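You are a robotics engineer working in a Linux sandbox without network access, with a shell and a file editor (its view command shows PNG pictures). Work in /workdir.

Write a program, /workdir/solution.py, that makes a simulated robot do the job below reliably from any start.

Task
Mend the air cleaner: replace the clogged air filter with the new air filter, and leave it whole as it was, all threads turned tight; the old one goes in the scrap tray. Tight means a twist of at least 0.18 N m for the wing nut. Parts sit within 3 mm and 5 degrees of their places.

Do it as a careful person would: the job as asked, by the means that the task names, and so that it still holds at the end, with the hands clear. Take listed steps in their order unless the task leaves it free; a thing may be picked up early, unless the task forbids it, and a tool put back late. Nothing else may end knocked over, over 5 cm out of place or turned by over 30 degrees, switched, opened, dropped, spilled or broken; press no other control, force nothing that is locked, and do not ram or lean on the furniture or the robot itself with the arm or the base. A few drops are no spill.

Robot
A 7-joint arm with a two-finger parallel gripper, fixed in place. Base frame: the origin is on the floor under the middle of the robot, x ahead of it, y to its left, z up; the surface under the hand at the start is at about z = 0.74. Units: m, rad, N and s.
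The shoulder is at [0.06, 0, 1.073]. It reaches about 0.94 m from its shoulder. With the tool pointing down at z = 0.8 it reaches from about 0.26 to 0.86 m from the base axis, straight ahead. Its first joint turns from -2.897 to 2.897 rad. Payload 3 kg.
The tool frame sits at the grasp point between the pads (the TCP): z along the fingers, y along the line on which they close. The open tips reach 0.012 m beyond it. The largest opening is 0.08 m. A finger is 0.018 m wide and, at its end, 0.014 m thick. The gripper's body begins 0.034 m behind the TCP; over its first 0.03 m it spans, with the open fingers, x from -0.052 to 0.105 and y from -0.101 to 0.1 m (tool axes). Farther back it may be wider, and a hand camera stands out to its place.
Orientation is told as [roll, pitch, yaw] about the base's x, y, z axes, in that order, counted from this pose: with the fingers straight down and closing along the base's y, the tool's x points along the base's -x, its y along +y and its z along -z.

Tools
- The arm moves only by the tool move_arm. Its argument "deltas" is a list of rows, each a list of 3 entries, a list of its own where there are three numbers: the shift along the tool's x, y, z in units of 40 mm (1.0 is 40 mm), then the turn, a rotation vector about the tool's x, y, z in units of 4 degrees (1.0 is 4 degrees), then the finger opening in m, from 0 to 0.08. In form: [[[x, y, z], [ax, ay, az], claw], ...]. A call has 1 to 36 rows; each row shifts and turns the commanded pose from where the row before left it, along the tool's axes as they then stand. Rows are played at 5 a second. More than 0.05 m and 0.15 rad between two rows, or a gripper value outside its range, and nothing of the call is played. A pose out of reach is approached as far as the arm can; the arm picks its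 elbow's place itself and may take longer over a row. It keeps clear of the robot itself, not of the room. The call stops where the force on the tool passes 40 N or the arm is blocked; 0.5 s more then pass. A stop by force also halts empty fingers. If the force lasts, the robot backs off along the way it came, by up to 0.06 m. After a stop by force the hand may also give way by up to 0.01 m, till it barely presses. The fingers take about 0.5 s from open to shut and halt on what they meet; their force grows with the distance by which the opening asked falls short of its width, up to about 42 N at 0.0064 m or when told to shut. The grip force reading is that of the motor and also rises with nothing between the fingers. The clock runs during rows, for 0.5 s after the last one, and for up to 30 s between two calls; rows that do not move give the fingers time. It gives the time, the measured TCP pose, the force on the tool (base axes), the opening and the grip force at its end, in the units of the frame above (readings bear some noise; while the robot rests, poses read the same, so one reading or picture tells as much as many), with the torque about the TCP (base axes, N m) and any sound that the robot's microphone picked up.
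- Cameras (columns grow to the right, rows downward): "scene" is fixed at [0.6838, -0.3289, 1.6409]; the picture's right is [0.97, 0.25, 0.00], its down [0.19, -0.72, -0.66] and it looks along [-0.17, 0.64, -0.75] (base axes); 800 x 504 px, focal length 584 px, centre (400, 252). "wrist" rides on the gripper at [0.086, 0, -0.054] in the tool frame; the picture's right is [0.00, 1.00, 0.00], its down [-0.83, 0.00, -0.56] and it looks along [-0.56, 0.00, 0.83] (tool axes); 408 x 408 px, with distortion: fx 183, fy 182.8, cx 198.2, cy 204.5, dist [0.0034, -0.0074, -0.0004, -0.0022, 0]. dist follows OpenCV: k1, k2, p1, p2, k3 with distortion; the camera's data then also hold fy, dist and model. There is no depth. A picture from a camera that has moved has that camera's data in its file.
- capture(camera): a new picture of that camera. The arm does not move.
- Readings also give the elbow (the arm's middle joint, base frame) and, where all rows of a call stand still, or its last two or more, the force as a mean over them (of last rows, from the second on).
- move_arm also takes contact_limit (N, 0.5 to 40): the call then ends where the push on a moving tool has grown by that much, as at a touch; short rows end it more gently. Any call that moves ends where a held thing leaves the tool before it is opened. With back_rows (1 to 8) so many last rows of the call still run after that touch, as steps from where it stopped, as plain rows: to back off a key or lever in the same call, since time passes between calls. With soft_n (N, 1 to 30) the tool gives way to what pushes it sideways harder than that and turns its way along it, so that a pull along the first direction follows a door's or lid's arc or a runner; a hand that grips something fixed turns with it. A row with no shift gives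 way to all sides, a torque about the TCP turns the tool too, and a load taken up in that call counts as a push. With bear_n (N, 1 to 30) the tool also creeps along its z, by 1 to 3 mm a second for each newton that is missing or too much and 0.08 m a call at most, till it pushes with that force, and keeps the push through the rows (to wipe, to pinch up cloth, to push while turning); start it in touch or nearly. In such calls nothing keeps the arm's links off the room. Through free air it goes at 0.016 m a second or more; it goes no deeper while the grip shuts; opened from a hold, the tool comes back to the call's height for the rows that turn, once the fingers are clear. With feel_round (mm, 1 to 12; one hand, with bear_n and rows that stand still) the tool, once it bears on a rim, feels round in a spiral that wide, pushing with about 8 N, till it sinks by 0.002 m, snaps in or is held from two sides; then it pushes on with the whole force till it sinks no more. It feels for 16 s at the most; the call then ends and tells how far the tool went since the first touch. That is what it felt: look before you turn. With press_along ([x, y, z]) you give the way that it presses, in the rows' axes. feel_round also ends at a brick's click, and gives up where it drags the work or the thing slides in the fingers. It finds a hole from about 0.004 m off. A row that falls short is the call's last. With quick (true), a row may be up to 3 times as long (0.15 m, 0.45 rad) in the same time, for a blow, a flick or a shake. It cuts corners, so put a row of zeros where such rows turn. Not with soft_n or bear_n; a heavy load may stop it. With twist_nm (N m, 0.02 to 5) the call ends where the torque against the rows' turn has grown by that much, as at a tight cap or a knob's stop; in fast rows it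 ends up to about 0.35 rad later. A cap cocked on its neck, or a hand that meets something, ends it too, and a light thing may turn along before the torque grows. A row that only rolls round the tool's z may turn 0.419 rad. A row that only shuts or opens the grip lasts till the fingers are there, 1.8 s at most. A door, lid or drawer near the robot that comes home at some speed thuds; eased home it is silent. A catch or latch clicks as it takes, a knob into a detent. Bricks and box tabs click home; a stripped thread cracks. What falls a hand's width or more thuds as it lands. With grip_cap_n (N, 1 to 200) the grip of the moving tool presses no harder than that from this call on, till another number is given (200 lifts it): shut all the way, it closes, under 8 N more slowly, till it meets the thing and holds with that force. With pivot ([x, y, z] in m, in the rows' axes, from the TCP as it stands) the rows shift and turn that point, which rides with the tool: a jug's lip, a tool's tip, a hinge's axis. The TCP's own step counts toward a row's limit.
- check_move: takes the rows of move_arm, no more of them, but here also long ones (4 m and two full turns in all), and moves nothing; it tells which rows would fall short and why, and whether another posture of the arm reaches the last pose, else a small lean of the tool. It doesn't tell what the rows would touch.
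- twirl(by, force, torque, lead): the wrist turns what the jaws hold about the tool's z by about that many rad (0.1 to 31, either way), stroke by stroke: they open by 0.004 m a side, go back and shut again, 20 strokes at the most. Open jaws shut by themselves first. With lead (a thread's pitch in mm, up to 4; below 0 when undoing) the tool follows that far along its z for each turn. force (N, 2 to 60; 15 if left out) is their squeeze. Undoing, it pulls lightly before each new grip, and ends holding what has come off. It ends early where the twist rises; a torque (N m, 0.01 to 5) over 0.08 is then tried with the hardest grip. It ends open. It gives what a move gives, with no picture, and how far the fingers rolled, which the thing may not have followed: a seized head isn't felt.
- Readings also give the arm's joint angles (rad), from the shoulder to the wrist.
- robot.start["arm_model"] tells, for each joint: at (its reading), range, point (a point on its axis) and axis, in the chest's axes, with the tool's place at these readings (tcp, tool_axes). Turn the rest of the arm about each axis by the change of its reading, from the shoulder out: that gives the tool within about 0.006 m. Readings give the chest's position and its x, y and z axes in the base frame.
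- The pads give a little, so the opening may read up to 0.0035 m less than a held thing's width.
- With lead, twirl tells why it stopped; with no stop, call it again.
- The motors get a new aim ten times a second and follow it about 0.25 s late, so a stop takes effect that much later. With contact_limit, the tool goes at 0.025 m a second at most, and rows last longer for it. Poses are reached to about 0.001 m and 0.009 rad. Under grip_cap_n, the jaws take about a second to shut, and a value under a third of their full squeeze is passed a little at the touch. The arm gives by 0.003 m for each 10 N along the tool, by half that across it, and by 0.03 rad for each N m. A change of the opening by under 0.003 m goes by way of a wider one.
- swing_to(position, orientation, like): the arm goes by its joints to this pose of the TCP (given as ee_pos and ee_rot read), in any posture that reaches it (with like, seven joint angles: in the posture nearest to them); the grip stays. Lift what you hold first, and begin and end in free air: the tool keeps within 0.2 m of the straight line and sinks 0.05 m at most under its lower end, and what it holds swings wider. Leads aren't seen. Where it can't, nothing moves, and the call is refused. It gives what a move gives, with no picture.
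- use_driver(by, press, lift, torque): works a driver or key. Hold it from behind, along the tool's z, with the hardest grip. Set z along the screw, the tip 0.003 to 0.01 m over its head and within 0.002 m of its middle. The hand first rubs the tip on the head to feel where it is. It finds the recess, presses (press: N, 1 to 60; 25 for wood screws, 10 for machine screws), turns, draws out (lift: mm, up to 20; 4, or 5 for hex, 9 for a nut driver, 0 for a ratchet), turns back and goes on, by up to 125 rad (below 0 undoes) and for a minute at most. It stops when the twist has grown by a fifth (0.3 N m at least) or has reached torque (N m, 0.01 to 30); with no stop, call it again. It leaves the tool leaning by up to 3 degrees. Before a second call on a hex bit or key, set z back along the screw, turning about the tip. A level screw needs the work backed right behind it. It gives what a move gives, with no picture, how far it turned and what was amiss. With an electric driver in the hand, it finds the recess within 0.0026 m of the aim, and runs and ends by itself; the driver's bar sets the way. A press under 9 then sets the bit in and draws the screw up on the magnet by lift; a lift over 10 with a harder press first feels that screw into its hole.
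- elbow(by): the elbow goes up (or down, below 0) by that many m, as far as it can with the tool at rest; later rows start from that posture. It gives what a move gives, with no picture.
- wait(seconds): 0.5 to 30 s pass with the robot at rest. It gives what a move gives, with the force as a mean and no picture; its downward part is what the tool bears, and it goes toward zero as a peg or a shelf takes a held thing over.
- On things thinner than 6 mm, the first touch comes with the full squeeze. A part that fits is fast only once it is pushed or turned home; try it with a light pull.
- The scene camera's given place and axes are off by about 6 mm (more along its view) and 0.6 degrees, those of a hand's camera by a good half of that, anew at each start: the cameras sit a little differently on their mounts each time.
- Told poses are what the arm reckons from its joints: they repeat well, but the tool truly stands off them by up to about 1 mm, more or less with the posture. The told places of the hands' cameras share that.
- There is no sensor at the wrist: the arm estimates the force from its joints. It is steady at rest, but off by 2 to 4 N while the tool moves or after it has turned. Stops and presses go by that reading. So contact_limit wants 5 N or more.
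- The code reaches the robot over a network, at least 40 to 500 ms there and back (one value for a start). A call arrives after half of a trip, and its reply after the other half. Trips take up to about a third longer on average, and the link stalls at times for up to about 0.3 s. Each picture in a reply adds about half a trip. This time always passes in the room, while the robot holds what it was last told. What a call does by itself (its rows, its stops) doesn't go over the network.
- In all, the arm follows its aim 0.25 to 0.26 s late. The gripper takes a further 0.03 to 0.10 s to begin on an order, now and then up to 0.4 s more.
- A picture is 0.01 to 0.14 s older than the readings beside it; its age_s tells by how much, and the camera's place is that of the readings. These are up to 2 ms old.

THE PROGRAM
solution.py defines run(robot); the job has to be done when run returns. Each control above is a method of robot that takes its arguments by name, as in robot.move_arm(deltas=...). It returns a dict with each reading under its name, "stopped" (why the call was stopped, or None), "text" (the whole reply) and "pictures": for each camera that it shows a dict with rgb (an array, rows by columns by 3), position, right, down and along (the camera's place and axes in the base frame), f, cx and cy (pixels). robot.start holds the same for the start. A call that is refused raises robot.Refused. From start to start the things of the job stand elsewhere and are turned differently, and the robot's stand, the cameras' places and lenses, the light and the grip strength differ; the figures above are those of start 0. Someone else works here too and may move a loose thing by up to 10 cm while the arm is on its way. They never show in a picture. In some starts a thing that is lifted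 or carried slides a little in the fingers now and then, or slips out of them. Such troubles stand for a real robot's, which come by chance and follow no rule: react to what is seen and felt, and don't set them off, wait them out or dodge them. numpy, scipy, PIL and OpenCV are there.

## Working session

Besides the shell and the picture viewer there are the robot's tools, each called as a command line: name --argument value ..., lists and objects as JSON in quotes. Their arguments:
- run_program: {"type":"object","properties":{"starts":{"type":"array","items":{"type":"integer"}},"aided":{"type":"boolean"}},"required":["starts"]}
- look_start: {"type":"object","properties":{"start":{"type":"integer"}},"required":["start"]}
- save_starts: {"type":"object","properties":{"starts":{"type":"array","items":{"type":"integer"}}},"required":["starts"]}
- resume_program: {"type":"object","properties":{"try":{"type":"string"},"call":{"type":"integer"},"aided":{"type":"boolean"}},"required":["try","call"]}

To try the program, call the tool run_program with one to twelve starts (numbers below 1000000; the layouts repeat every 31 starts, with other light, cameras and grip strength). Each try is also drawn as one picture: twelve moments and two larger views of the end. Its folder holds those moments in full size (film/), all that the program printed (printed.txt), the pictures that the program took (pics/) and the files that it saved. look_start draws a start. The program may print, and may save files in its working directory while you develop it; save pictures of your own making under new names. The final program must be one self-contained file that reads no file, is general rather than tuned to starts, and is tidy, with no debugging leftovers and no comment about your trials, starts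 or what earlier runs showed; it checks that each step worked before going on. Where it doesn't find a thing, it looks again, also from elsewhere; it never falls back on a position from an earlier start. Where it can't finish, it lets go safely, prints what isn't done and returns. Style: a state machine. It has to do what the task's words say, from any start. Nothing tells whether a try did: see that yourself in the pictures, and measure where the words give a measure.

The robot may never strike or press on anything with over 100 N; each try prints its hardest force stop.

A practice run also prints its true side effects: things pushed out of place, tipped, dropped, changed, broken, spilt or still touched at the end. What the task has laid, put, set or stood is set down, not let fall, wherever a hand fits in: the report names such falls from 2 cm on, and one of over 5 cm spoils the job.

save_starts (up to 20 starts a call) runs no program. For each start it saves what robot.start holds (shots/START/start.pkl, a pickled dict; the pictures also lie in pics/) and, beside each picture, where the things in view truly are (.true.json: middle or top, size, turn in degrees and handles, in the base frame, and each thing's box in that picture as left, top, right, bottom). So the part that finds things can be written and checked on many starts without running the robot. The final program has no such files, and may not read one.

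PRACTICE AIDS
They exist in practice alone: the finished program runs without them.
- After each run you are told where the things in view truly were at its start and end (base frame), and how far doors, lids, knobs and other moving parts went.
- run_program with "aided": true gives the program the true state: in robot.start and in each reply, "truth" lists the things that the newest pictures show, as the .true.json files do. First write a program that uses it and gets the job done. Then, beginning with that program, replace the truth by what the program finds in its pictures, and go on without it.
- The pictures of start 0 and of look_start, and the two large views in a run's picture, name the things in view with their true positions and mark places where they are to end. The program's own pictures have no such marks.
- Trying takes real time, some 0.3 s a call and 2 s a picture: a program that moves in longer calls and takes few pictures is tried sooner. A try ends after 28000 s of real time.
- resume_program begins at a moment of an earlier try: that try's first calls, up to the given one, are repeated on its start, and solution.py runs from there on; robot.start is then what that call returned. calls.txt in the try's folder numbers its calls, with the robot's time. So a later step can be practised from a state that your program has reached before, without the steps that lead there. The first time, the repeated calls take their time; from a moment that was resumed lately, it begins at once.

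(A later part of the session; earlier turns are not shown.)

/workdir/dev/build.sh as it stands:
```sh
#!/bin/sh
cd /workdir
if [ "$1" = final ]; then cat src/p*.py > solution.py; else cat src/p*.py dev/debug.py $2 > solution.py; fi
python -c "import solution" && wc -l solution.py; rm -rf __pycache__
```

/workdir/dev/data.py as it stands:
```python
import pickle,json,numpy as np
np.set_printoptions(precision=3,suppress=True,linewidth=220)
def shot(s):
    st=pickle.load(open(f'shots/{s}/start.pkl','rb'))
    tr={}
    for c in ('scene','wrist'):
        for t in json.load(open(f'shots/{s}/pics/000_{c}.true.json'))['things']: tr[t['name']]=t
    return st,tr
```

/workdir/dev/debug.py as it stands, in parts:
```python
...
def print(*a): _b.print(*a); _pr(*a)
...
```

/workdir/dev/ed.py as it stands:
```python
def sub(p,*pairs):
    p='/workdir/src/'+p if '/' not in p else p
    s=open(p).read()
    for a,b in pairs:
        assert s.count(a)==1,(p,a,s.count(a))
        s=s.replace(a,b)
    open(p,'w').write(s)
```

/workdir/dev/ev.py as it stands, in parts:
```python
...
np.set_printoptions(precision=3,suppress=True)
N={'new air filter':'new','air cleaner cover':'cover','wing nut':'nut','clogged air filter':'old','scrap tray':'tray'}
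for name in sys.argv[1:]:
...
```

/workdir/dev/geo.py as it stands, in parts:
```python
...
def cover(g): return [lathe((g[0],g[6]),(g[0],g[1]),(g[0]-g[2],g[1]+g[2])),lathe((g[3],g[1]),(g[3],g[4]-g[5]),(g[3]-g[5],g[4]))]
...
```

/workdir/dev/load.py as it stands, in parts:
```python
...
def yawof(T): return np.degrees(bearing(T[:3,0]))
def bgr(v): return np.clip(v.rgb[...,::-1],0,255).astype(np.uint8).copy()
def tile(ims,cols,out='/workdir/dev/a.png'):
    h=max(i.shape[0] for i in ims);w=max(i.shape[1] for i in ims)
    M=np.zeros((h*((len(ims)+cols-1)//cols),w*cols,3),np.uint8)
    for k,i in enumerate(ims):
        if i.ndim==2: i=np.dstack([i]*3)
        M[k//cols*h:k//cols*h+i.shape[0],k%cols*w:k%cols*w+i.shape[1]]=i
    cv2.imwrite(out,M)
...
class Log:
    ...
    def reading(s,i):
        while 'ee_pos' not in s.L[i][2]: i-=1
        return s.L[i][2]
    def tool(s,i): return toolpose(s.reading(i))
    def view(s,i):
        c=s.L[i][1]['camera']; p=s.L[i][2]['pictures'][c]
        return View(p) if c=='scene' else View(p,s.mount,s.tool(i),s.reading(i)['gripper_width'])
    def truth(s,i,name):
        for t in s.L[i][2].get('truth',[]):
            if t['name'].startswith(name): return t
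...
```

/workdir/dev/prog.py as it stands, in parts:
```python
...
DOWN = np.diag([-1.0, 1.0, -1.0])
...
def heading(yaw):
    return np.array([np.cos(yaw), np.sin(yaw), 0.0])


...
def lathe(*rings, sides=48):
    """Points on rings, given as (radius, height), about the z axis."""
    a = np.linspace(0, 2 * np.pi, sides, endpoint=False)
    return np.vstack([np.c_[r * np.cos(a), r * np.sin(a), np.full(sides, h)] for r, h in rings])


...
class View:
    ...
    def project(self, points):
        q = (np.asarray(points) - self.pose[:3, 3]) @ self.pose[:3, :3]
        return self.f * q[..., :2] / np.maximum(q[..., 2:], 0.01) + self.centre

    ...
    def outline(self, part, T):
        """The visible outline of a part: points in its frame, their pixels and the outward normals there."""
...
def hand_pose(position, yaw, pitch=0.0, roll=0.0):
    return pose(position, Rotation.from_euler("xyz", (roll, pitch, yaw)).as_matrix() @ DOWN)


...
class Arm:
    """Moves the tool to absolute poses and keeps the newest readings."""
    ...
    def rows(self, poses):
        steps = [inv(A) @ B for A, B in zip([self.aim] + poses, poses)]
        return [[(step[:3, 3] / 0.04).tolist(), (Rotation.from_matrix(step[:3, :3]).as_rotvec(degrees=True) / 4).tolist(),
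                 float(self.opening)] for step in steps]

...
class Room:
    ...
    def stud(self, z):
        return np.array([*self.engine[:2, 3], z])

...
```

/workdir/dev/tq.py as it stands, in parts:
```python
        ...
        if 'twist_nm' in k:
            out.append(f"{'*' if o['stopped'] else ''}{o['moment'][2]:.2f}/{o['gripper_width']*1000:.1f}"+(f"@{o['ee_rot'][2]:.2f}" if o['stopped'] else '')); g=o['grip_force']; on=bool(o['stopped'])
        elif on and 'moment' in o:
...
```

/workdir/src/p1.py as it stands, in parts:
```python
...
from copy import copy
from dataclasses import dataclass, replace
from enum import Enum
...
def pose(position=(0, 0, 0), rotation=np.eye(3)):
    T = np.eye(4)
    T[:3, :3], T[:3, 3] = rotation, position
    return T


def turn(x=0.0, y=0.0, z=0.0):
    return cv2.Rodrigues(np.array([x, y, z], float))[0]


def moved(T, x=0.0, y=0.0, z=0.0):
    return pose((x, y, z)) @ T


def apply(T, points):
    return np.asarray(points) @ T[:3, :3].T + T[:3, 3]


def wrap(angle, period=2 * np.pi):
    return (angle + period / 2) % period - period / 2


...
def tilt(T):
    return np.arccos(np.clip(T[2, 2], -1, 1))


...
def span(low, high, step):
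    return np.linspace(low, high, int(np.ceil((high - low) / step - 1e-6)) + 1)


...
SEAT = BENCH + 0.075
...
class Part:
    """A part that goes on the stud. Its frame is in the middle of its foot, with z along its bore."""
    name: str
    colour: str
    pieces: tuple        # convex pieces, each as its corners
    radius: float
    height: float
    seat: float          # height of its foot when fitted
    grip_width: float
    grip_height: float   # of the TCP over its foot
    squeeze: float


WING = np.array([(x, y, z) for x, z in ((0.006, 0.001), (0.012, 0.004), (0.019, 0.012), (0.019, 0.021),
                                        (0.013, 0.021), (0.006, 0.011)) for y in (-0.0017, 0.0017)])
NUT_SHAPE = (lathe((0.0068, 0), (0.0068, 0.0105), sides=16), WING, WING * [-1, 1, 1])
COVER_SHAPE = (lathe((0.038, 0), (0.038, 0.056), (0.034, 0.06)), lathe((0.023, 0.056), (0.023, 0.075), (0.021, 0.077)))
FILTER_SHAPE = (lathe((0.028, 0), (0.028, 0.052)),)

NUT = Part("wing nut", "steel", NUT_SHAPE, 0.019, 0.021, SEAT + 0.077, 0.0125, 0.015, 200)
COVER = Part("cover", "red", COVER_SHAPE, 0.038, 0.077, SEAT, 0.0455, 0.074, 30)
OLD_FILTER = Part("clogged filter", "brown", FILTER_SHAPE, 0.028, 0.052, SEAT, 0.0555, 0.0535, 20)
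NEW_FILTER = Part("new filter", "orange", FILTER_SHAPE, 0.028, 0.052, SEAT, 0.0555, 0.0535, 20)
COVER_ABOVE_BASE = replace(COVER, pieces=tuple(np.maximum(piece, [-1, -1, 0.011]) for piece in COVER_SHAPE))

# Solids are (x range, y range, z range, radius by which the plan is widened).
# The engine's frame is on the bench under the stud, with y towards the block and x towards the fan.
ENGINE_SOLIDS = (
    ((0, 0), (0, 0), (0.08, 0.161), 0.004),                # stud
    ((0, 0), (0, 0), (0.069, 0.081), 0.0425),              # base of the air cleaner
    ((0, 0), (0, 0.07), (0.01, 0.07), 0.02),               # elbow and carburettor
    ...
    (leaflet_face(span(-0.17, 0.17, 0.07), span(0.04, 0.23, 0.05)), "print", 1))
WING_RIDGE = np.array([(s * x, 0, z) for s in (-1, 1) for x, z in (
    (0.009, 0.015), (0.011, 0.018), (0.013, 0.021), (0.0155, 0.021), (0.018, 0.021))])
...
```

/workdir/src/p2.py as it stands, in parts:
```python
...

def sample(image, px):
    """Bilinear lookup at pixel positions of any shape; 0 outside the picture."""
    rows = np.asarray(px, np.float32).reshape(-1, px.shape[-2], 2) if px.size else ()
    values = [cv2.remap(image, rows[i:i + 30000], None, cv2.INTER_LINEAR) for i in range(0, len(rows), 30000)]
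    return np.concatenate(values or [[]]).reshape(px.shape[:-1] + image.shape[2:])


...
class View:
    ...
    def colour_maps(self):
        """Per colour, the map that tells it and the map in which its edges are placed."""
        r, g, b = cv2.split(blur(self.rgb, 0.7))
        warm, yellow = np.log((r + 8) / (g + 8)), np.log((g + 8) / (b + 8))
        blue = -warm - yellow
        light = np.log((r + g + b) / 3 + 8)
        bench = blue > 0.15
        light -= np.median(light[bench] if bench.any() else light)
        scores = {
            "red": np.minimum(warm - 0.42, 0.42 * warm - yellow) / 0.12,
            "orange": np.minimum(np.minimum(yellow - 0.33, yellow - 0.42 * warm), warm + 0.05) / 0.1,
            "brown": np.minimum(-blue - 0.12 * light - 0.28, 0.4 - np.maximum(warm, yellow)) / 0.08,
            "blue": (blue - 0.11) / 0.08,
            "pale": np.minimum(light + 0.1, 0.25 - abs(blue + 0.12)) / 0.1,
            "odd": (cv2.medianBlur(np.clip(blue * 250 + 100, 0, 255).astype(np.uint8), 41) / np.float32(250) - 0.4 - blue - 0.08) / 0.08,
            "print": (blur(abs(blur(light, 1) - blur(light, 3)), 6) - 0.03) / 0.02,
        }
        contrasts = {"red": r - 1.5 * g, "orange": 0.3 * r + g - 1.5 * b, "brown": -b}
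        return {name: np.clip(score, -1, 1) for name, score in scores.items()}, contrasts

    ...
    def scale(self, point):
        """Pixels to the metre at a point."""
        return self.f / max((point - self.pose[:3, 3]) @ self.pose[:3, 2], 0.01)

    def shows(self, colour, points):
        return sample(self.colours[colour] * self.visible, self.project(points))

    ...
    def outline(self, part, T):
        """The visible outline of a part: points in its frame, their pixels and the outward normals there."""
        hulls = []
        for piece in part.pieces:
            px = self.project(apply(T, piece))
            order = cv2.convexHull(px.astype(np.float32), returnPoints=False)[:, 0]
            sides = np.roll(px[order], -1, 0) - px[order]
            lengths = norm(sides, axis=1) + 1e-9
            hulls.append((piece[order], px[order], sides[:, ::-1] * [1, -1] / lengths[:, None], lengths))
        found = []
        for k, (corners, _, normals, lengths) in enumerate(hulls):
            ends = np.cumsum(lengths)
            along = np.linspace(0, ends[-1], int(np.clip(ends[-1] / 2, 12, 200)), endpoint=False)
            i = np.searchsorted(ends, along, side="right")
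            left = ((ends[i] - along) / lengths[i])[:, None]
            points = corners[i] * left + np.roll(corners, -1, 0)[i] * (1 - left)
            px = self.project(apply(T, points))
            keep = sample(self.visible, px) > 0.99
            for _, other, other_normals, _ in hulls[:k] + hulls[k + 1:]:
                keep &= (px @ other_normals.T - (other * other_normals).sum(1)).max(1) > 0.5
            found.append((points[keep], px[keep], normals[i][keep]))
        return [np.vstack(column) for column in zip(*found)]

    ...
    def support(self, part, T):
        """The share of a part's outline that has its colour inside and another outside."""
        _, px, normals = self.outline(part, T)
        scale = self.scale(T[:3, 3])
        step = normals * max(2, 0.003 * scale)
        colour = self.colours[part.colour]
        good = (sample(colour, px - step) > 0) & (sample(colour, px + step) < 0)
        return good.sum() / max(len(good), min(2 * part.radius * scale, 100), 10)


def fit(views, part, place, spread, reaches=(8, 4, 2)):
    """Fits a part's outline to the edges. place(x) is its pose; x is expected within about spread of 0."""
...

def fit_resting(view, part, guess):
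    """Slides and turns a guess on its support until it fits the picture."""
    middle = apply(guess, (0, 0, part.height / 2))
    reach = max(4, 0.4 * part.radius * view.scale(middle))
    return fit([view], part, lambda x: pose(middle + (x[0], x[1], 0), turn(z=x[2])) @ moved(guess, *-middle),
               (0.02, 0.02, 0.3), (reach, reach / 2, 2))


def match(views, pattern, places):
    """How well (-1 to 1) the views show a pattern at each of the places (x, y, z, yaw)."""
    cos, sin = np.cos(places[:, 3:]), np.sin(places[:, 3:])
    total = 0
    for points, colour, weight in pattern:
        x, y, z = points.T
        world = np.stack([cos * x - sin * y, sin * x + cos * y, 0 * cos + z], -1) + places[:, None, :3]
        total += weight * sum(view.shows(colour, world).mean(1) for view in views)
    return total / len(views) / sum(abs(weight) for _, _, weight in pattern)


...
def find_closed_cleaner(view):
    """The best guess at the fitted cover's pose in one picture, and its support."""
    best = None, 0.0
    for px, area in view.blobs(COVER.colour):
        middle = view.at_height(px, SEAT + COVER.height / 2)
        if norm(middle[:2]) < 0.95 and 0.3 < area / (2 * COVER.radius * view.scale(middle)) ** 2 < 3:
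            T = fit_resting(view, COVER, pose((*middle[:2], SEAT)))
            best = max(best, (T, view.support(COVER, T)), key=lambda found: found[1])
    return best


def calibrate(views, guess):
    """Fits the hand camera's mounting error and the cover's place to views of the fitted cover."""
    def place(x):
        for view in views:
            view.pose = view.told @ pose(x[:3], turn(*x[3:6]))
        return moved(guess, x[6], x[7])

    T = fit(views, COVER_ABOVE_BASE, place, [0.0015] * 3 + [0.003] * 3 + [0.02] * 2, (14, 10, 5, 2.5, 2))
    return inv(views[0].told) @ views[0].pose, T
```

```bash
cd /workdir/dev && export OMP_NUM_THREADS=1 && cp -r ../src ../src_v1 && python - <<'E'
from ed import sub
s=open('/workdir/src/p1.py').read()
s=s[:s.index('WING_RIDGE =')]
open('/workdir/src/p1.py','w').write(s)
sub('p1.py',('''    squeeze: float

''','''    squeeze: float
    lying: float = np.pi / 2   # its tilt when it lies on its side

    @property
    def corners(self):
        return np.vstack(self.pieces)

    def middle(self, T):
        return apply(T, (0, 0, self.height / 2))

    def about(self, middle, rotation):
        """Its pose with its middle at a point."""
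        return pose(middle, rotation) @ pose((0, 0, -self.height / 2))

    def resting(self, point, rotation):
        """Its pose on a level surface, with its middle over a point of that surface."""
        T = self.about(point, rotation)
        return moved(T, z=point[2] - apply(T, self.corners)[:, 2].min())

'''),('0.0125, 0.015, 200)','0.0125, 0.015, 200, lying=1.8)'))
sub('p2.py',('''def sample(image''','''def background(image):
    """A map of values from -1 to 1, without its small things."""
    return cv2.medianBlur(np.clip(128 * image + 128, 0, 255).astype(np.uint8), 61) / np.float32(128) - 1


def sample(image'''),
('''        scores = {
            "red": np.minimum(warm - 0.42, 0.42 * warm - yellow) / 0.12,
            "orange": np.minimum(np.minimum(yellow - 0.33, yellow - 0.42 * warm), warm + 0.05) / 0.1,
''','''        red = np.minimum(warm - 0.42, 0.42 * warm - yellow) / 0.12
        orange = np.minimum.reduce([yellow - 0.33, yellow - 0.42 * warm, warm + 0.05]) / 0.1
        stands_out = np.maximum((background(blue) - blue - 0.08) / 0.08, background(red))
        scores = {
            "red": red,
            "orange": orange,
            "steel": np.minimum.reduce([stands_out, -red, -orange]),
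'''),
('''            "odd": (cv2.medianBlur(np.clip(blue * 250 + 100, 0, 255).astype(np.uint8), 41) / np.float32(250) - 0.4 - blue - 0.08) / 0.08,
''',''),
('''        contrasts = {"red": r - 1.5 * g, "orange": 0.3 * r + g - 1.5 * b, "brown": -b}
''','''        contrasts = {"red": r - 1.5 * g - 2 * np.maximum(g - b - 10, 0), "orange": 0.3 * r + g - 1.5 * b, "brown": -b,
                     "steel": 20 * np.clip(scores["steel"], -2, 3)}
'''),
('step = normals * max(2, 0.003 * scale)','step = normals * max(2, 0.08 * part.radius * scale)'))
s=open('/workdir/src/p2.py').read()
a=s.index('def fit_resting'); b=s.index('def match(')
s=s[:a]+'''# How far a guess may be shifted along the base's axes and turned about them.
RESTING = 0.02, 0.02, 0, 0, 0, 0.3
THREADED = 0.0003, 0.0003, 0.01, 0, 0, 0.3
FREE = 0.02, 0.02, 0.02, 0.3, 0.3, 0.3


def refine(views, part, guess, freedom):
    """Shifts and turns a guess until it fits the pictures. Returns the pose and its support."""
    middle = part.middle(guess)
    reach = max(3, 0.14 * part.grip_width * views[0].scale(middle) + 2)
    T = fit(views, part, lambda x: part.about(middle + x[:3], turn(*x[3:]) @ guess[:3, :3]), freedom,
            (1.4 * reach, 0.7 * reach, 2))
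    return T, np.mean([view.support(part, T) for view in views])


def recognise(views, part, guesses, freedom, tries):
    """Refines the guesses that cover the part's colour best. Returns the best pose and its support."""
    guesses = np.array(guesses)
    body = np.vstack([0.8 * piece + 0.2 * piece.mean(0) for piece in part.pieces])
    points = body @ guesses[:, :3, :3].transpose(0, 2, 1) + guesses[:, None, :3, 3]
    covered = np.mean([view.shows(part.colour, points).mean(1) for view in views], 0)
    found = [refine(views, part, guesses[i], freedom) for i in np.argsort(-covered)[:tries] if covered[i] > -0.5]
    return max(found, key=lambda fitted: fitted[1], default=(None, 0.0))


'''+s[b:]
open('/workdir/src/p2.py','w').write(s)
sub('p2.py',('''            T = fit_resting(view, COVER, pose((*middle[:2], SEAT)))
            best = max(best, (T, view.support(COVER, T)), key=lambda found: found[1])
''','''            best = max(best, refine([view], COVER, pose((*middle[:2], SEAT)), RESTING), key=lambda found: found[1])
'''))
E
cat > t5.py <<'E'
from load import *
np.set_printoptions(precision=1,suppress=True)
P={'wing':NUT,'air cleaner cover':COVER_ABOVE_BASE,'clogged':OLD_FILTER,'new':NEW_FILTER}
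for name in sorted(glob.glob('/workdir/runs/010_*')):
    L=Log(name.split('/')[-1]); stud=L.cover[:3,3]; out={k:[] for k in P}
    for i in L.wrist[7:]:
        r=L.reading(i)
        if r['grip_force']>5 or not .05<norm(np.array(r['ee_pos'][:2])-stud[:2])<.07 or r['ee_pos'][2]>1.0: continue
        for k,part in P.items():
            t=L.truth(i,k)
            if t and norm(np.array(t['centre'][:2])-stud[:2])<.01:
                v=L.view(i)
                G=[pose((*stud[:2],z),turn(z=y)) for z in ([.892,.895,.898] if part is NUT else [SEAT]) for y in (span(0,3,.13) if part is NUT else [0])]
                T,s=recognise([v],part,G,THREADED,3)
                if len(out[k])<5: out[k].append('none' if T is None else f"{s:.2f} z{(T[2,3]-part.seat)*1000:.1f}"+(f"/{(t['centre'][2]-.902)*1000:.0f} y{wrap(yawof(T)-t['yaw'],180):.0f}" if part is NUT else ''))
                break
    print(L.name,*[k[:3]+': '+', '.join(o) for k,o in out.items() if o],sep=' | ')
E
python t5.py
```

```text
010_start1 | win: 0.82 z2.2/0 y-1, 0.77 z6.7/5 y-1, 0.75 z9.9/5 y0, 0.81 z1.8/0 y-1, 0.87 z4.9/0 y-0 | air: 1.00 z0.2, 1.00 z0.3 | clo: 0.35 z19.9 | new: 1.00 z0.2
010_start10 | win: 0.75 z2.6/0 y-1, 0.63 z9.5/6 y2, 0.76 z9.8/5 y1, 0.71 z8.0/3 y1, 0.81 z7.9/1 y-0 | air: 1.00 z0.5, 1.00 z0.4 | clo: 0.62 z20.4 | new: 1.00 z0.1
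010_start2 | win: 0.68 z2.9/0 y-1, 0.56 z7.3/5 y-1, 0.68 z3.5/0 y-1, 0.73 z4.3/0 y0, 0.73 z4.9/0 y1 | air: 1.00 z0.1, 1.00 z0.0 | clo: 0.41 z18.4 | new: 0.94 z0.9
010_start20 | win: 0.73 z3.1/0 y-2, 0.63 z8.0/5 y-2, 0.73 z4.2/0 y-2, 0.67 z4.3/0 y-0, 0.64 z4.5/0 y-1 | air: 1.00 z0.3, 1.00 z0.2 | clo: 0.44 z18.1 | new: 1.00 z0.1
010_start21 | win: 0.81 z2.4/0 y-1 | air: 1.00 z0.2, 1.00 z-0.4, 1.00 z-0.0, 1.00 z-0.1, 1.00 z-0.1 | clo: 0.36 z20.6, 0.73 z39.4 | new: 1.00 z0.7
010_start23 | win: 0.65 z2.2/0 y-1, 0.64 z6.5/5 y-1, 0.67 z3.8/0 y0, 0.74 z4.6/0 y-0, 0.74 z4.5/0 y1 | air: 1.00 z0.6, 1.00 z0.4 | clo: 0.41 z13.1 | new: 1.00 z0.3
010_start4 | win: 0.74 z4.0/0 y-1 | air: 1.00 z0.2
010_start5 | win: 0.72 z2.5/0 y-2
010_start6 | win: 0.82 z2.7/0 y-1, 0.75 z7.6/5 y-0, 0.81 z4.1/0 y-1 | air: 1.00 z0.3, 1.00 z0.3 | clo: 0.36 z22.0 | new: 1.00 z0.7
010_start7 | win: 0.76 z3.1/0 y-2 | air: 1.00 z-0.1
010_start8 | win: 0.76 z1.2/0 y-1, 0.74 z6.6/5 y0, 0.78 z1.5/0 y-0, 0.77 z1.4/0 y0, 0.84 z5.5/0 y-1 | air: 1.00 z0.1, 1.00 z0.4 | clo: 0.38 z21.9 | new: 1.00 z-0.3
010_start9 | win: 0.77 z2.1/0 y-0, 0.77 z6.6/5 y-0, 0.86 z4.1/0 y-0, 0.86 z3.6/0 y-0, 0.80 z6.4/0 y-0 | air: 1.00 z0.1, 1.00 z-0.3 | clo: 0.36 z18.1 | new: 1.00 z-0.1
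```

```bash
cd /workdir/dev && export OMP_NUM_THREADS=1 && cat >> load.py <<'E'
def crop(v,c,half,size=240,what=None,parts=(),text=''):
    p=v.project(c); k=size/2/(half*v.scale(c)); o=p-(size/2)/k
    M=np.array([[k,0,(.5-o[0])*k-.5],[0,k,(.5-o[1])*k-.5]])
    src=bgr(v) if what is None else np.dstack([((v.colours[what]*v.visible+1)*127).astype(np.uint8)]*3)
    im=cv2.warpAffine(src,M,(size,size),flags=cv2.INTER_CUBIC)
    for (part,T),col in zip(parts,((0,255,0),(0,255,255),(255,0,255))):
        if T is not None:
            for q in v.outline(part,T)[1]: cv2.circle(im,tuple(((q-o+.5)*k-.5).round().astype(int)),0,col,-1)
    return cv2.putText(im,text,(3,12),0,.4,(0,255,255))
E
cat > t6.py <<'E'
from load import *
ims=[];im2=[]
for name in ['010_start1','010_start10','010_start20','010_start21']:
    L=Log(name); stud=L.cover[:3,3]; seen=[]
    for i in L.wrist[7:]:
        r=L.reading(i)
        if r['grip_force']>5 or not .05<norm(np.array(r['ee_pos'][:2])-stud[:2])<.07 or r['ee_pos'][2]>1.0: continue
        for k,part in (('wing',NUT),('clogged',OLD_FILTER)):
            t=L.truth(i,k)
            if t and norm(np.array(t['centre'][:2])-stud[:2])<.01 and k not in seen:
                seen.append(k); v=L.view(i); T=pose((*stud[:2],part.seat),turn(z=np.radians(t['yaw'])))
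                ims+=[crop(v,part.middle(T),part.radius*1.6,parts=[(part,T)],what=w,text=f'{name} {i}') for w in (None,part.colour)]
tile(ims,4)
E
python t6.py
```

```text
(no output)
```

View /workdir/dev/a.png

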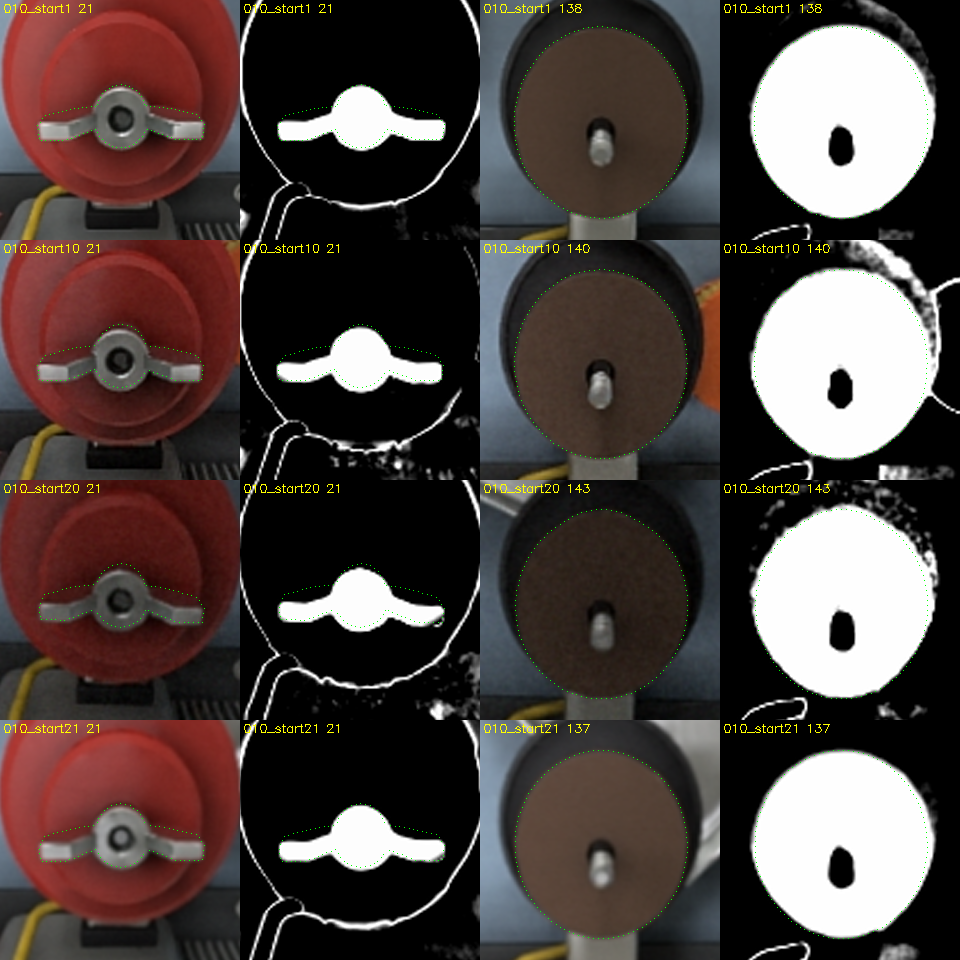

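```bash
cd /workdir/dev && export OMP_NUM_THREADS=1 && cat > t7.py <<'E'
from load import *
from scipy.optimize import minimize
D=[]
for name in ['010_start1','010_start8','010_start9','010_start21','010_start6']:
    L=Log(name); stud=L.cover[:3,3]
    for i in L.wrist[:8]:
        if abs(L.reading(i)['ee_pos'][2]-.95)<.005:
            t=L.truth(i,'wing'); D.append((L.view(i),pose((*stud[:2],NUT.seat),turn(z=np.radians(t['yaw'])))))
def shape(p):
    p=np.array(p)/1000
    W=np.array([(x,y,z) for x,z in ((0.006,p[0]),(p[1],p[2]),(p[3],p[4]),(0.006,p[5])) for y in (-p[6],p[6])])
    return replace(NUT,pieces=(lathe((p[7],0),(p[7],p[8]),sides=16),W,W*[-1,1,1]))
def cost(p):
    part=shape(p); c=0
    for v,T in D:
        o=v.project(part.middle(T))-32; m=np.zeros((256,256),np.uint8)
        for pc in part.pieces: cv2.fillConvexPoly(m,cv2.convexHull(((v.project(apply(T,pc))-o)*4*16).astype(np.int32)),255,cv2.LINE_8,4)
        if not hasattr(v,'c'): v.c=cv2.warpAffine(v.colours['steel'],np.array([[4,0,-4*o[0]],[0,4,-4*o[1]]]),(256,256))
        c-=(m*v.c).sum()/255/16
    return c/len(D)
p=[4,19,14,13,21,11,1.8,6.8,10]
r=minimize(cost,p,method='Powell',options=dict(maxfev=1500,xtol=.05)); print(r.x.round(1),r.fun,cost(p))
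part=shape(r.x)
tile([crop(v,part.middle(T),.026,parts=[(part,T)]) for v,T in D[:12]],4)
E
python t7.py
```

```text
[12.6 18.4 20.7 12.9 20.8 12.7  2.1  7.2 12.5] -462.16644 -407.549
```

View /workdir/dev/a.png

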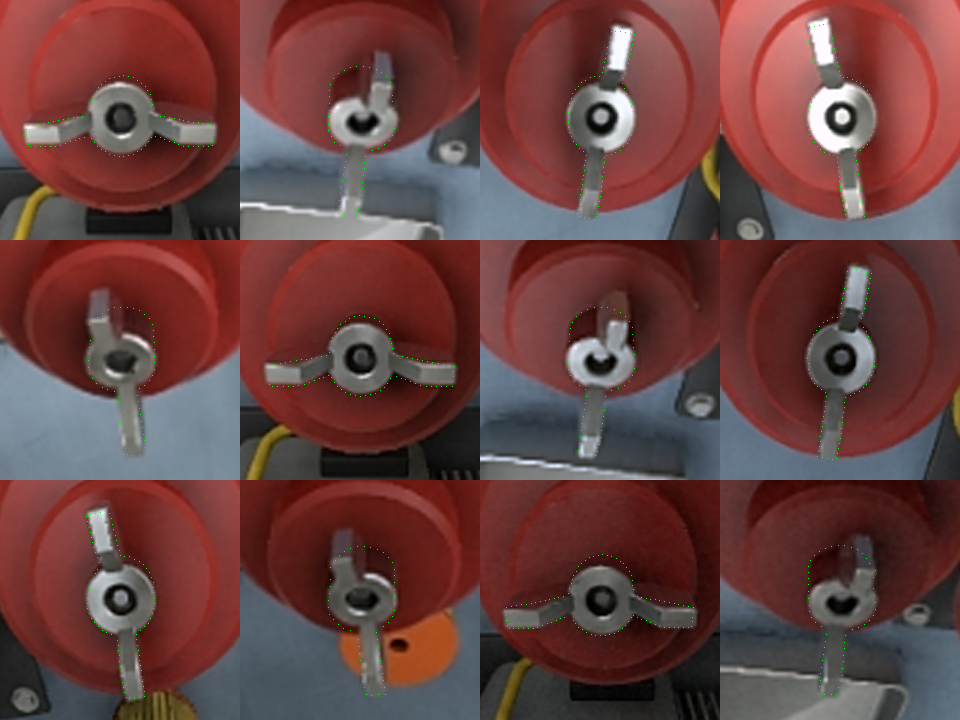

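```bash
cd /workdir/dev && export OMP_NUM_THREADS=1 && python - <<'E'
from ed import sub
sub('p1.py',('''COVER_SHAPE = (''','''NUT_TOP = (lathe((0.0068, 0.0105), sides=16), *(WING[i:i + 4] * [side, 1, 1] for i in (6, 8) for side in (-1, 1)))
COVER_SHAPE = ('''),
('''COVER_ABOVE_BASE = replace(COVER, pieces=tuple(np.maximum(piece, [-1, -1, 0.011]) for piece in COVER_SHAPE))
''','''

def coloured_pieces(part, T):
    """What shows a part's colour: the nut's flanks mirror what it stands on, and the base hides the cover's foot."""
    if part is NUT and tilt(T) < 0.7:
        return NUT_TOP
    if part is COVER and abs(T[2, 3] - SEAT) < 0.005:
        return COVER_ABOVE_BASE
    return part.pieces

'''),
('''FILTER_SHAPE = (''','''COVER_ABOVE_BASE = tuple(np.maximum(piece, [-1, -1, 0.011]) for piece in COVER_SHAPE)
FILTER_SHAPE = ('''),('from dataclasses import dataclass, replace','from dataclasses import dataclass'))
sub('p2.py',('''        for piece in part.pieces:
            px = self.project(apply(T, piece))''','''        for piece in coloured_pieces(part, T):
            px = self.project(apply(T, piece))'''),
('fit(views, COVER_ABOVE_BASE,','fit(views, COVER,'),
('''"orange": 0.3 * r + g - 1.5 * b, "brown": -b,
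                     "steel": 20 * np.clip(scores["steel"], -2, 3)}''','''"orange": 0.3 * r + g - 1.5 * b,
                     "brown": 20 * np.clip(scores["brown"], -3, 3), "steel": 20 * np.clip(scores["steel"], -2, 3)}'''),
('''    guesses = np.array(guesses)
    body = np.vstack([0.8 * piece + 0.2 * piece.mean(0) for piece in part.pieces])
    points = body @ guesses[:, :3, :3].transpose(0, 2, 1) + guesses[:, None, :3, 3]
    covered = np.mean([view.shows(part.colour, points).mean(1) for view in views], 0)
    found = [refine(views, part, guesses[i], freedom) for i in np.argsort(-covered)[:tries] if covered[i] > -0.5]
''','''    def covered(T):
        points = apply(T, np.vstack([0.8 * piece + 0.2 * piece.mean(0) for piece in coloured_pieces(part, T)]))
        return np.mean([view.shows(part.colour, points) for view in views])

    found = [refine(views, part, T, freedom) for T in sorted(guesses, key=covered)[-tries:] if covered(T) > -0.5]
'''))
sub('p5.py',('COVER_ABOVE_BASE','COVER'))
E
sed -i 's/COVER_ABOVE_BASE/COVER/' t5.py; python t5.py
```

```text
010_start1 | win: 0.77 z15.4/0 y1, 0.77 z18.9/5 y1, 0.65 z19.5/5 y-1, 0.77 z14.9/0 y-1, 0.72 z15.1/0 y-1 | air: 1.00 z0.2, 1.00 z0.3 | clo: 0.98 z1.9 | new: 1.00 z0.2
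010_start10 | win: 0.76 z16.8/0 y-0, 0.72 z20.8/6 y1, 0.68 z18.8/5 y1, 0.62 z18.8/3 y1, 0.74 z16.3/1 y-1 | air: 1.00 z0.5, 1.00 z0.3 | clo: 0.91 z2.0 | new: 1.00 z0.3
010_start2 | win: 0.80 z8.7/0 y1, 0.62 z12.0/5 y3, 0.67 z5.8/0 y1, 0.62 z16.4/0 y-1, 0.62 z16.8/0 y-1 | air: 1.00 z0.2, 1.00 z0.1 | clo: 0.95 z2.2 | new: 0.93 z0.9
010_start20 | win: 0.77 z16.0/0 y0, 0.72 z18.3/5 y-2, 0.68 z15.8/0 y-1, 0.60 z16.8/0 y-1, 0.60 z16.0/0 y-1 | air: 1.00 z0.2, 1.00 z0.3 | clo: 0.95 z2.1 | new: 1.00 z0.3
010_start21 | win: 0.76 z16.5/0 y-0 | air: 1.00 z0.2, 1.00 z-0.3, 1.00 z0.0, 1.00 z-0.1, 1.00 z-0.1 | clo: 1.00 z2.7, 0.72 z36.7 | new: 1.00 z0.8
010_start23 | win: 0.75 z7.4/0 y1, 0.72 z14.0/5 y-0, 0.62 z15.4/0 y-1, 0.62 z16.6/0 y-1, 0.62 z16.5/0 y-1 | air: 1.00 z0.6, 1.00 z0.4 | clo: 0.97 z2.3 | new: 1.00 z0.1
010_start4 | win: 0.70 z20.2/0 y1 | air: 1.00 z0.2
010_start5 | win: 0.76 z16.0/0 y-1
010_start6 | win: 0.78 z15.8/0 y0, 0.80 z15.6/5 y-0, 0.74 z15.9/0 y-1 | air: 1.00 z0.2, 1.00 z0.3 | clo: 0.96 z2.2 | new: 1.00 z0.6
010_start7 | win: 0.73 z17.9/0 y-0 | air: 1.00 z-0.0
010_start8 | win: 0.80 z12.5/0 y0, 0.79 z16.1/5 y-0, 0.72 z14.6/0 y-0, 0.72 z14.1/0 y-1, 0.77 z14.5/0 y-1 | air: 1.00 z0.0, 1.00 z0.3 | clo: 0.96 z2.7 | new: 0.99 z-0.4
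010_start9 | win: 0.78 z13.3/0 y0, 0.79 z18.3/5 y-0, 0.70 z13.2/0 y-0, 0.70 z13.5/0 y-1, 0.70 z13.2/0 y-1 | air: 1.00 z0.0, 1.00 z-0.4 | clo: 0.95 z1.2 | new: 1.00 z-0.2
```

```bash
cd /workdir/dev && export OMP_NUM_THREADS=1 && sed -i 's/THREADED = 0.0003, 0.0003,/THREADED = 0, 0,/' ../src/p2.py; python t5.py
```

```text
010_start1 | win: 0.70 z2.1/0 y-1, 0.75 z6.0/5 y-1, 0.62 z7.5/5 y-1, 0.70 z1.9/0 y-1, 0.76 z3.6/0 y-1 | air: 1.00 z1.6, 1.00 z3.4 | clo: 0.87 z0.7 | new: 0.94 z1.5
010_start10 | win: 0.85 z0.8/0 y-1, 0.67 z7.1/6 y1, 0.66 z9.2/5 y-0, 0.62 z6.6/3 y2, 0.68 z5.7/1 y-3 | air: 1.00 z1.9, 1.00 z3.1 | clo: 0.88 z0.9 | new: 1.00 z-0.0
010_start2 | win: 0.64 z1.7/0 y-1, 0.58 z3.7/5 y-4, 0.57 z3.3/0 y-2, 0.56 z4.5/0 y-2, 0.49 z3.8/0 y-2 | air: 1.00 z0.1, 1.00 z0.2 | clo: 0.90 z0.4 | new: 0.79 z-0.3
010_start20 | win: 0.86 z0.2/0 y2, 0.66 z2.1/5 y1, 0.66 z3.7/0 y-2, 0.62 z4.2/0 y-2, 0.58 z4.4/0 y-2 | air: 1.00 z0.3, 1.00 z-0.2 | clo: 0.78 z-1.3 | new: 0.84 z-1.7
010_start21 | win: 0.62 z1.4/0 y-1 | air: 1.00 z0.6, 1.00 z-0.2, 1.00 z0.0, 1.00 z-0.2, 1.00 z-0.0 | clo: 0.91 z1.3, 0.70 z38.8 | new: 0.82 z-2.4
010_start23 | win: 0.75 z-1.2/0 y2, 0.58 z4.7/5 y-2, 0.52 z2.9/0 y-1, 0.55 z4.3/0 y-2, 0.58 z4.5/0 y-1 | air: 1.00 z0.6, 1.00 z4.6 | clo: 0.95 z0.4 | new: 0.99 z5.2
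010_start4 | win: 0.53 z1.4/0 y-4 | air: 1.00 z0.8
010_start5 | win: 0.61 z1.2/0 y-1
010_start6 | win: 0.77 z1.3/0 y-1, 0.85 z6.3/5 y-2, 0.75 z3.7/0 y-1 | air: 1.00 z0.5, 1.00 z4.1 | clo: 0.83 z0.4 | new: 0.98 z4.2
010_start7 | win: 0.63 z1.5/0 y-2 | air: 1.00 z-0.0
010_start8 | win: 0.75 z-0.7/0 y-1, 0.73 z3.9/5 y-2, 0.69 z0.9/0 y-1, 0.69 z0.6/0 y-1, 0.72 z1.5/0 y-1 | air: 1.00 z-0.1, 1.00 z2.6 | clo: 0.76 z-0.7 | new: 0.72 z-1.4
010_start9 | win: 0.91 z1.7/0 y0, 0.93 z5.8/5 y-1, 0.73 z2.9/0 y-1, 0.77 z2.8/0 y-1, 0.74 z3.6/0 y-2 | air: 1.00 z0.1, 1.00 z1.6 | clo: 0.90 z0.2 | new: 1.00 z3.1
```

```bash
cd /workdir/dev && export OMP_NUM_THREADS=1 && python - <<'E'
from ed import sub
sub('p2.py',('"steel": 20 * np.clip(scores["steel"], -2, 3)}','"steel": -3 * abs(r - b)}'))
E
python t5.py | cut -d'|' -f1,2
```

```text
010_start1 | win: 0.87 z-0.2/0 y-0, 0.95 z4.8/5 y0, 0.68 z5.9/5 y-1, 0.77 z-0.5/0 y-0, 0.77 z0.8/0 y-1 
010_start10 | win: 0.87 z0.4/0 y-0, 0.76 z5.3/6 y0, 0.66 z7.7/5 y0, 0.73 z2.5/3 y-0, 0.69 z3.7/1 y-1 
010_start2 | win: 0.81 z0.2/0 y-0, 0.60 z4.6/5 y-0, 0.65 z1.1/0 y-1, 0.61 z2.5/0 y-1, 0.59 z0.9/0 y-1 
010_start20 | win: 0.87 z1.3/0 y-1, 0.71 z6.2/5 y-2, 0.68 z1.4/0 y-1, 0.67 z2.3/0 y-0, 0.65 z2.4/0 y-0 
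010_start21 | win: 0.73 z-0.8/0 y0 
010_start23 | win: 0.67 z-0.0/0 y-1, 0.66 z4.2/5 y-0, 0.56 z0.5/0 y-1, 0.58 z1.4/0 y-2, 0.61 z2.0/0 y-1 
010_start4 | win: 0.66 z1.3/0 y-0 
010_start5 | win: 0.72 z-0.1/0 y-1
010_start6 | win: 0.88 z0.3/0 y-0, 0.91 z5.8/5 y0, 0.79 z1.3/0 y0 
010_start7 | win: 0.73 z-0.8/0 y-0 
010_start8 | win: 0.86 z-2.6/0 y-0, 0.87 z3.2/5 y0, 0.79 z-1.7/0 y0, 0.76 z-1.5/0 y-0, 0.66 z-1.8/0 y-1 
010_start9 | win: 0.95 z0.7/0 y0, 0.96 z5.4/5 y0, 0.82 z0.1/0 y-0, 0.78 z1.1/0 y-1, 0.73 z2.4/0 y-1 
```

```bash
cd /workdir/dev && export OMP_NUM_THREADS=1 && cat > t8.py <<'E'
from load import *
np.set_printoptions(precision=1,suppress=True)
ims=[]
for name in sorted(glob.glob('/workdir/runs/010_*')):
    L=Log(name.split('/')[-1])
    for i in L.wrist[7:]:
        r=L.reading(i); t=L.truth(i,'wing')
        if r['grip_force']>5 and .01<r['gripper_width']<.016 and t:
            v=L.view(i); tool=L.tool(i); H=pose((0,0,.015),DOWN)
            T=fit([v],NUT,lambda x: tool@pose((x[0],0,x[1]),turn(y=x[2]))@H,(.002,.002,.02),(16,8,4,2))
            h=inv(tool)@T
            print(L.name,i,'true',apply(inv(tool),t['centre'])*1000,t['tilt'],'fit',NUT.middle(h)*1000,round(180-np.degrees(tilt(h)),1),'sup %.2f nominal %.2f'%(v.support(NUT,T),v.support(NUT,tool@H)))
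            ims.append(crop(v,tool[:3,3],.025,parts=[(NUT,tool@H),(NUT,T)],text=f'{L.name} {i}'))
tile(ims,4)
E
python t8.py
```

```text
010_start1 107 true [-0.   0.1  5.3] 0.0 fit [-0.5  0.   5.2] 1.4 sup 0.01 nominal 0.04
010_start10 109 true [ 0.2 -0.9  5.3] 0.0 fit [ 1.2 -0.   4.9] 0.2 sup 0.05 nominal 0.06
010_start2 112 true [-0.2  0.2  5.7] 2.0 fit [-2.   0.   6.7] 0.7 sup 0.03 nominal 0.08
010_start20 111 true [ 1.  -0.8 12. ] 1.0 fit [-0.3  0.  12. ] 0.1 sup 0.03 nominal 0.02
010_start21 106 true [ 2.1 -0.1  6.1] 0.0 fit [ 2.7 -0.   5.8] 0.1 sup 0.29 nominal 0.26
010_start23 108 true [1.4 0.6 5.1] 0.0 fit [-0.2  0.   4.9] 1.4 sup 0.03 nominal 0.02
010_start5 128 true [1.1 0.2 5.7] 1.0 fit [1.  0.  4.3] 1.9 sup 0.29 nominal 0.29
010_start6 108 true [-0.3 -0.4  5.4] 0.0 fit [3.1 0.  3.1] 1.7 sup 0.03 nominal 0.03
010_start7 110 true [1.8 0.2 4.8] 0.0 fit [0.5 0.  4.9] 0.0 sup 0.03 nominal 0.05
010_start8 105 true [-0.2 -0.2  5.1] 0.0 fit [-7.6 -0.   3.8] 16.9 sup 0.02 nominal 0.03
010_start9 112 true [-1.2  0.4  5.4] 0.0 fit [21.8  0.  -3.4] 1.3 sup 0.03 nominal 0.00
```

View /workdir/dev/a.png

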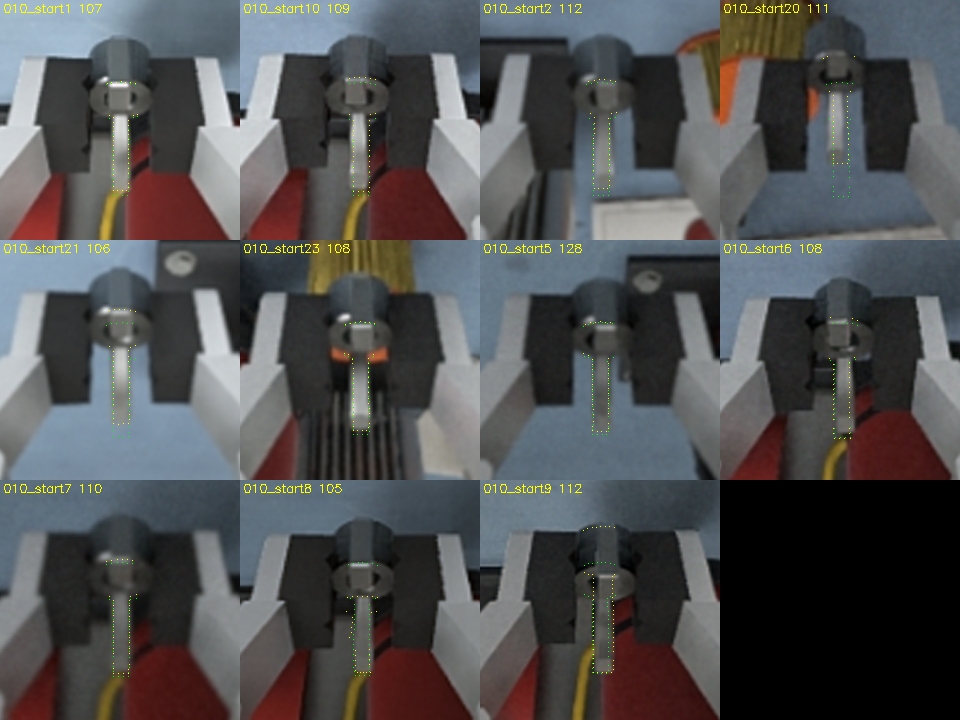

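```bash
cd /workdir/dev && cat data.py | head -30; python - <<'E'
import json,glob,numpy as np
R={}
for s in range(31):
    for f in glob.glob(f'/workdir/shots/{s}/pics/*scene*.true.json'):
        d=json.load(open(f)); d=d if isinstance(d,list) else d.get('things',d)
        for t in d:
            c=t.get('centre') or t.get('middle') or t.get('top')
            R.setdefault(t['name'],[]).append((round(float(np.hypot(c[0],c[1])),2),round(float(np.degrees(np.arctan2(c[1],c[0]))))))
for k,v in R.items(): print(k,len(v),'r',min(v)[0],max(v)[0],'az',min(a for r,a in v),max(a for r,a in v),sorted(r for r,a in v)[-5:])
E
cat > x_reach.py <<'E'

def run(robot):
    arm=Arm(robot)
    first=True
    for z in (0.76,0.9,1.0,1.1,1.15):
        res=[]
        for az in (0,1.3):
            for lo,hi in ((0.6,0.95),(0.5,0.15)):
                for _ in range(6):
                    r=(lo+hi)/2
                    o=robot.check_move(deltas=arm.rows([hand_pose(heading(az)*0.55+(0,0,z),az),hand_pose(heading(az)*r+(0,0,z),az)]))
                    bad='short' in o['text']
                    if first and bad: print({k:v for k,v in o.items()}); first=False
                    if bad: hi=r
                    else: lo=r; good=o
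                res.append(round(lo,3))
        print(z,res)
    print(good)
    print(robot.start['arm_model'])
E
./build.sh dev dev/x_reach.py
```

```text
import pickle,json,numpy as np
np.set_printoptions(precision=3,suppress=True,linewidth=220)
def shot(s):
    st=pickle.load(open(f'shots/{s}/start.pkl','rb'))
    tr={}
    for c in ('scene','wrist'):
        for t in json.load(open(f'shots/{s}/pics/000_{c}.true.json'))['things']: tr[t['name']]=t
    return st,tr
new air filter 31 r 0.38 0.77 az -52 91 [0.67, 0.68, 0.72, 0.77, 0.77]
air cleaner cover 31 r 0.56 0.74 az -58 78 [0.67, 0.7, 0.7, 0.72, 0.74]
wing nut 31 r 0.56 0.74 az -58 78 [0.67, 0.7, 0.7, 0.72, 0.74]
scrap 31 r 0.58 0.83 az -67 66 [0.82, 0.82, 0.82, 0.83, 0.83]
scrap tray 5 r 0.58 0.76 az 8 66 [0.58, 0.65, 0.75, 0.76, 0.76]
air cleaner leaflet 1 r 0.86 0.86 az 46 46 [0.86]
1245 solution.py
```

run_program --starts '[0]' --aided true

```text
start 0: the program ran to its end; ended at 15 s after 120 calls; force stops 0; side effects: none; picture: runs/011_start0/film.png
truly, at the start (base frame, m): new air filter middle [0.418, 0.479, 0.766], turned -134.0 degrees; air cleaner cover middle [0.541, 0.276, 0.853], turned -45.0 degrees; wing nut middle [0.541, 0.276, 0.902], turned -45.0 degrees; scrap top [0.742, 0.11, 0.744], turned -45.0 degrees; scrap tray middle [0.742, 0.11, 0.756], turned -45.0 degrees
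truly, at the end (base frame, m): new air filter middle [0.418, 0.479, 0.766], turned -134.0 degrees; air cleaner cover middle [0.541, 0.276, 0.853], turned -45.0 degrees; wing nut middle [0.541, 0.276, 0.902], turned -45.0 degrees; scrap top [0.742, 0.11, 0.744], turned -45.0 degrees; scrap tray middle [0.742, 0.11, 0.756], turned -45.0 degrees
the arm is stretched; short by 0.047 m and 0.0 rad; no clear posture reaches the last pose from here)', 'truth': [{'name': 'new air filter', 'centre': [0.418, 0.479, 0.766], 'size': [0.056, 0.056, 0.052], 'yaw': -134.0, 'tilt': 0, 'foot_top_z': [0.74, 0.792]}, {'name': 'air cleaner cover', 'centre': [0.541, 0.276, 0.853], 'size': [0.076, 0.074, 0.077], 'yaw': -45.0, 'tilt': 0, 'foot_top_z': [0.815, 0.892]}, {'name': 'wing nut', 'centre': [0.541, 0.276, 0.902], 'size': [0.038, 0.013, 0.021], 'yaw': -45.0, 'tilt': 0, 'foot_top_z': [0.892, 0.913]}, {'name': 'scrap', 'top': [0.742, 0.11, 0.744], 'size': [0.144, 0.124], 'yaw': -45.0}, {'name': 'scrap tray', 'centre': [0.742, 0.11, 0.756], 'size': [0.15, 0.13, 0.032], 'yaw': -45.0, 'tilt': 0, 'foot_top_z': [0.74, 0.772]}], 'pictures': {}}
0.76 [0.862, 0.27, 0.813, 0.216]
0.9 [0.868, 0.314, 0.819, 0.287]
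1.0 [0.857, 0.276, 0.808, 0.216]
1.1 [0.83, 0.161, 0.786, 0.155]
1.15 [0.808, 0.155, 0.764, 0.155]
{'stopped': None, 'text': 'every row is in reach', 'every row is in reach': '', 'truth': [{'name': 'new air filter', 'centre': [0.418, 0.479, 0.766], 'size': [0.056, 0.056, 0.052], 'yaw': -134.0, 'tilt': 0, 'foot_top_z': [0.74, 0.792]}, {'name': 'air cleaner cover', 'centre': [0.541, 0.276, 0.853], 'size': [0.076, 0.074, 0.077], 'yaw': -45.0, 'tilt': 0, 'foot_top_z': [0.815, 0.892]}, {'name': 'wing nut', 'centre': [0.541, 0.276, 0.902], 'size': [0.038, 0.013, 0.021], 'yaw': -45.0, 'tilt': 0, 'foot_top_z': [0.892, 0.913]}, {'name': 'scrap', 'top': [0.742, 0.11, 0.744], 'size': [0.144, 0.124], 'yaw': -45.0}, {'name': 'scrap tray', 'centre': [0.742, 0.11, 0.756], 'size': [0.15, 0.13, 0.032], 'yaw': -45.0, 'tilt': 0, 'foot_top_z': [0.74, 0.772]}], 'pictures': {}}
{'at': [0.16179, -0.33772, 0.0185, 2.35515, 0.0082, 1.12801, 0.18099], 'range': [[-2.86234, 2.86234], [-1.72788, 1.72788], [-2.86234, 2.86234], [0.10472, 3.03687], [-2.86234, 2.86234], [-0.57596, 3.12414], [-3.64774, 2.07694]], 'point': [[0.06, 0.0, 0.0], [0.06, 0.0, 0.0], [-0.0434, -0.0169, 0.2981], [0.0332, -0.0028, 0.3255], [0.4091, 0.0647, 0.234], [0.4091, 0.0647, 0.234], [0.4954, 0.0802, 0.1267]], 'axis': [[0.0, 0.0, 1.0], [-0.1611, 0.9869, 0.0], [-0.3271, -0.0534, 0.9435], [-0.1783, 0.984, -0.0061], [0.8879, 0.1582, -0.432], [-0.1748, 0.9846, 0.0012], [-0.0041, 0.0005, -1.0]], 'slides': [False, False, False, False, False, False, False], 'tcp': [0.4949, 0.0802, 0.0267], 'tool_axes': [[-1.0, 0.0052, 0.0041], [0.0052, 1.0, 0.0005], [-0.0041, 0.0005, -1.0]]}
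```

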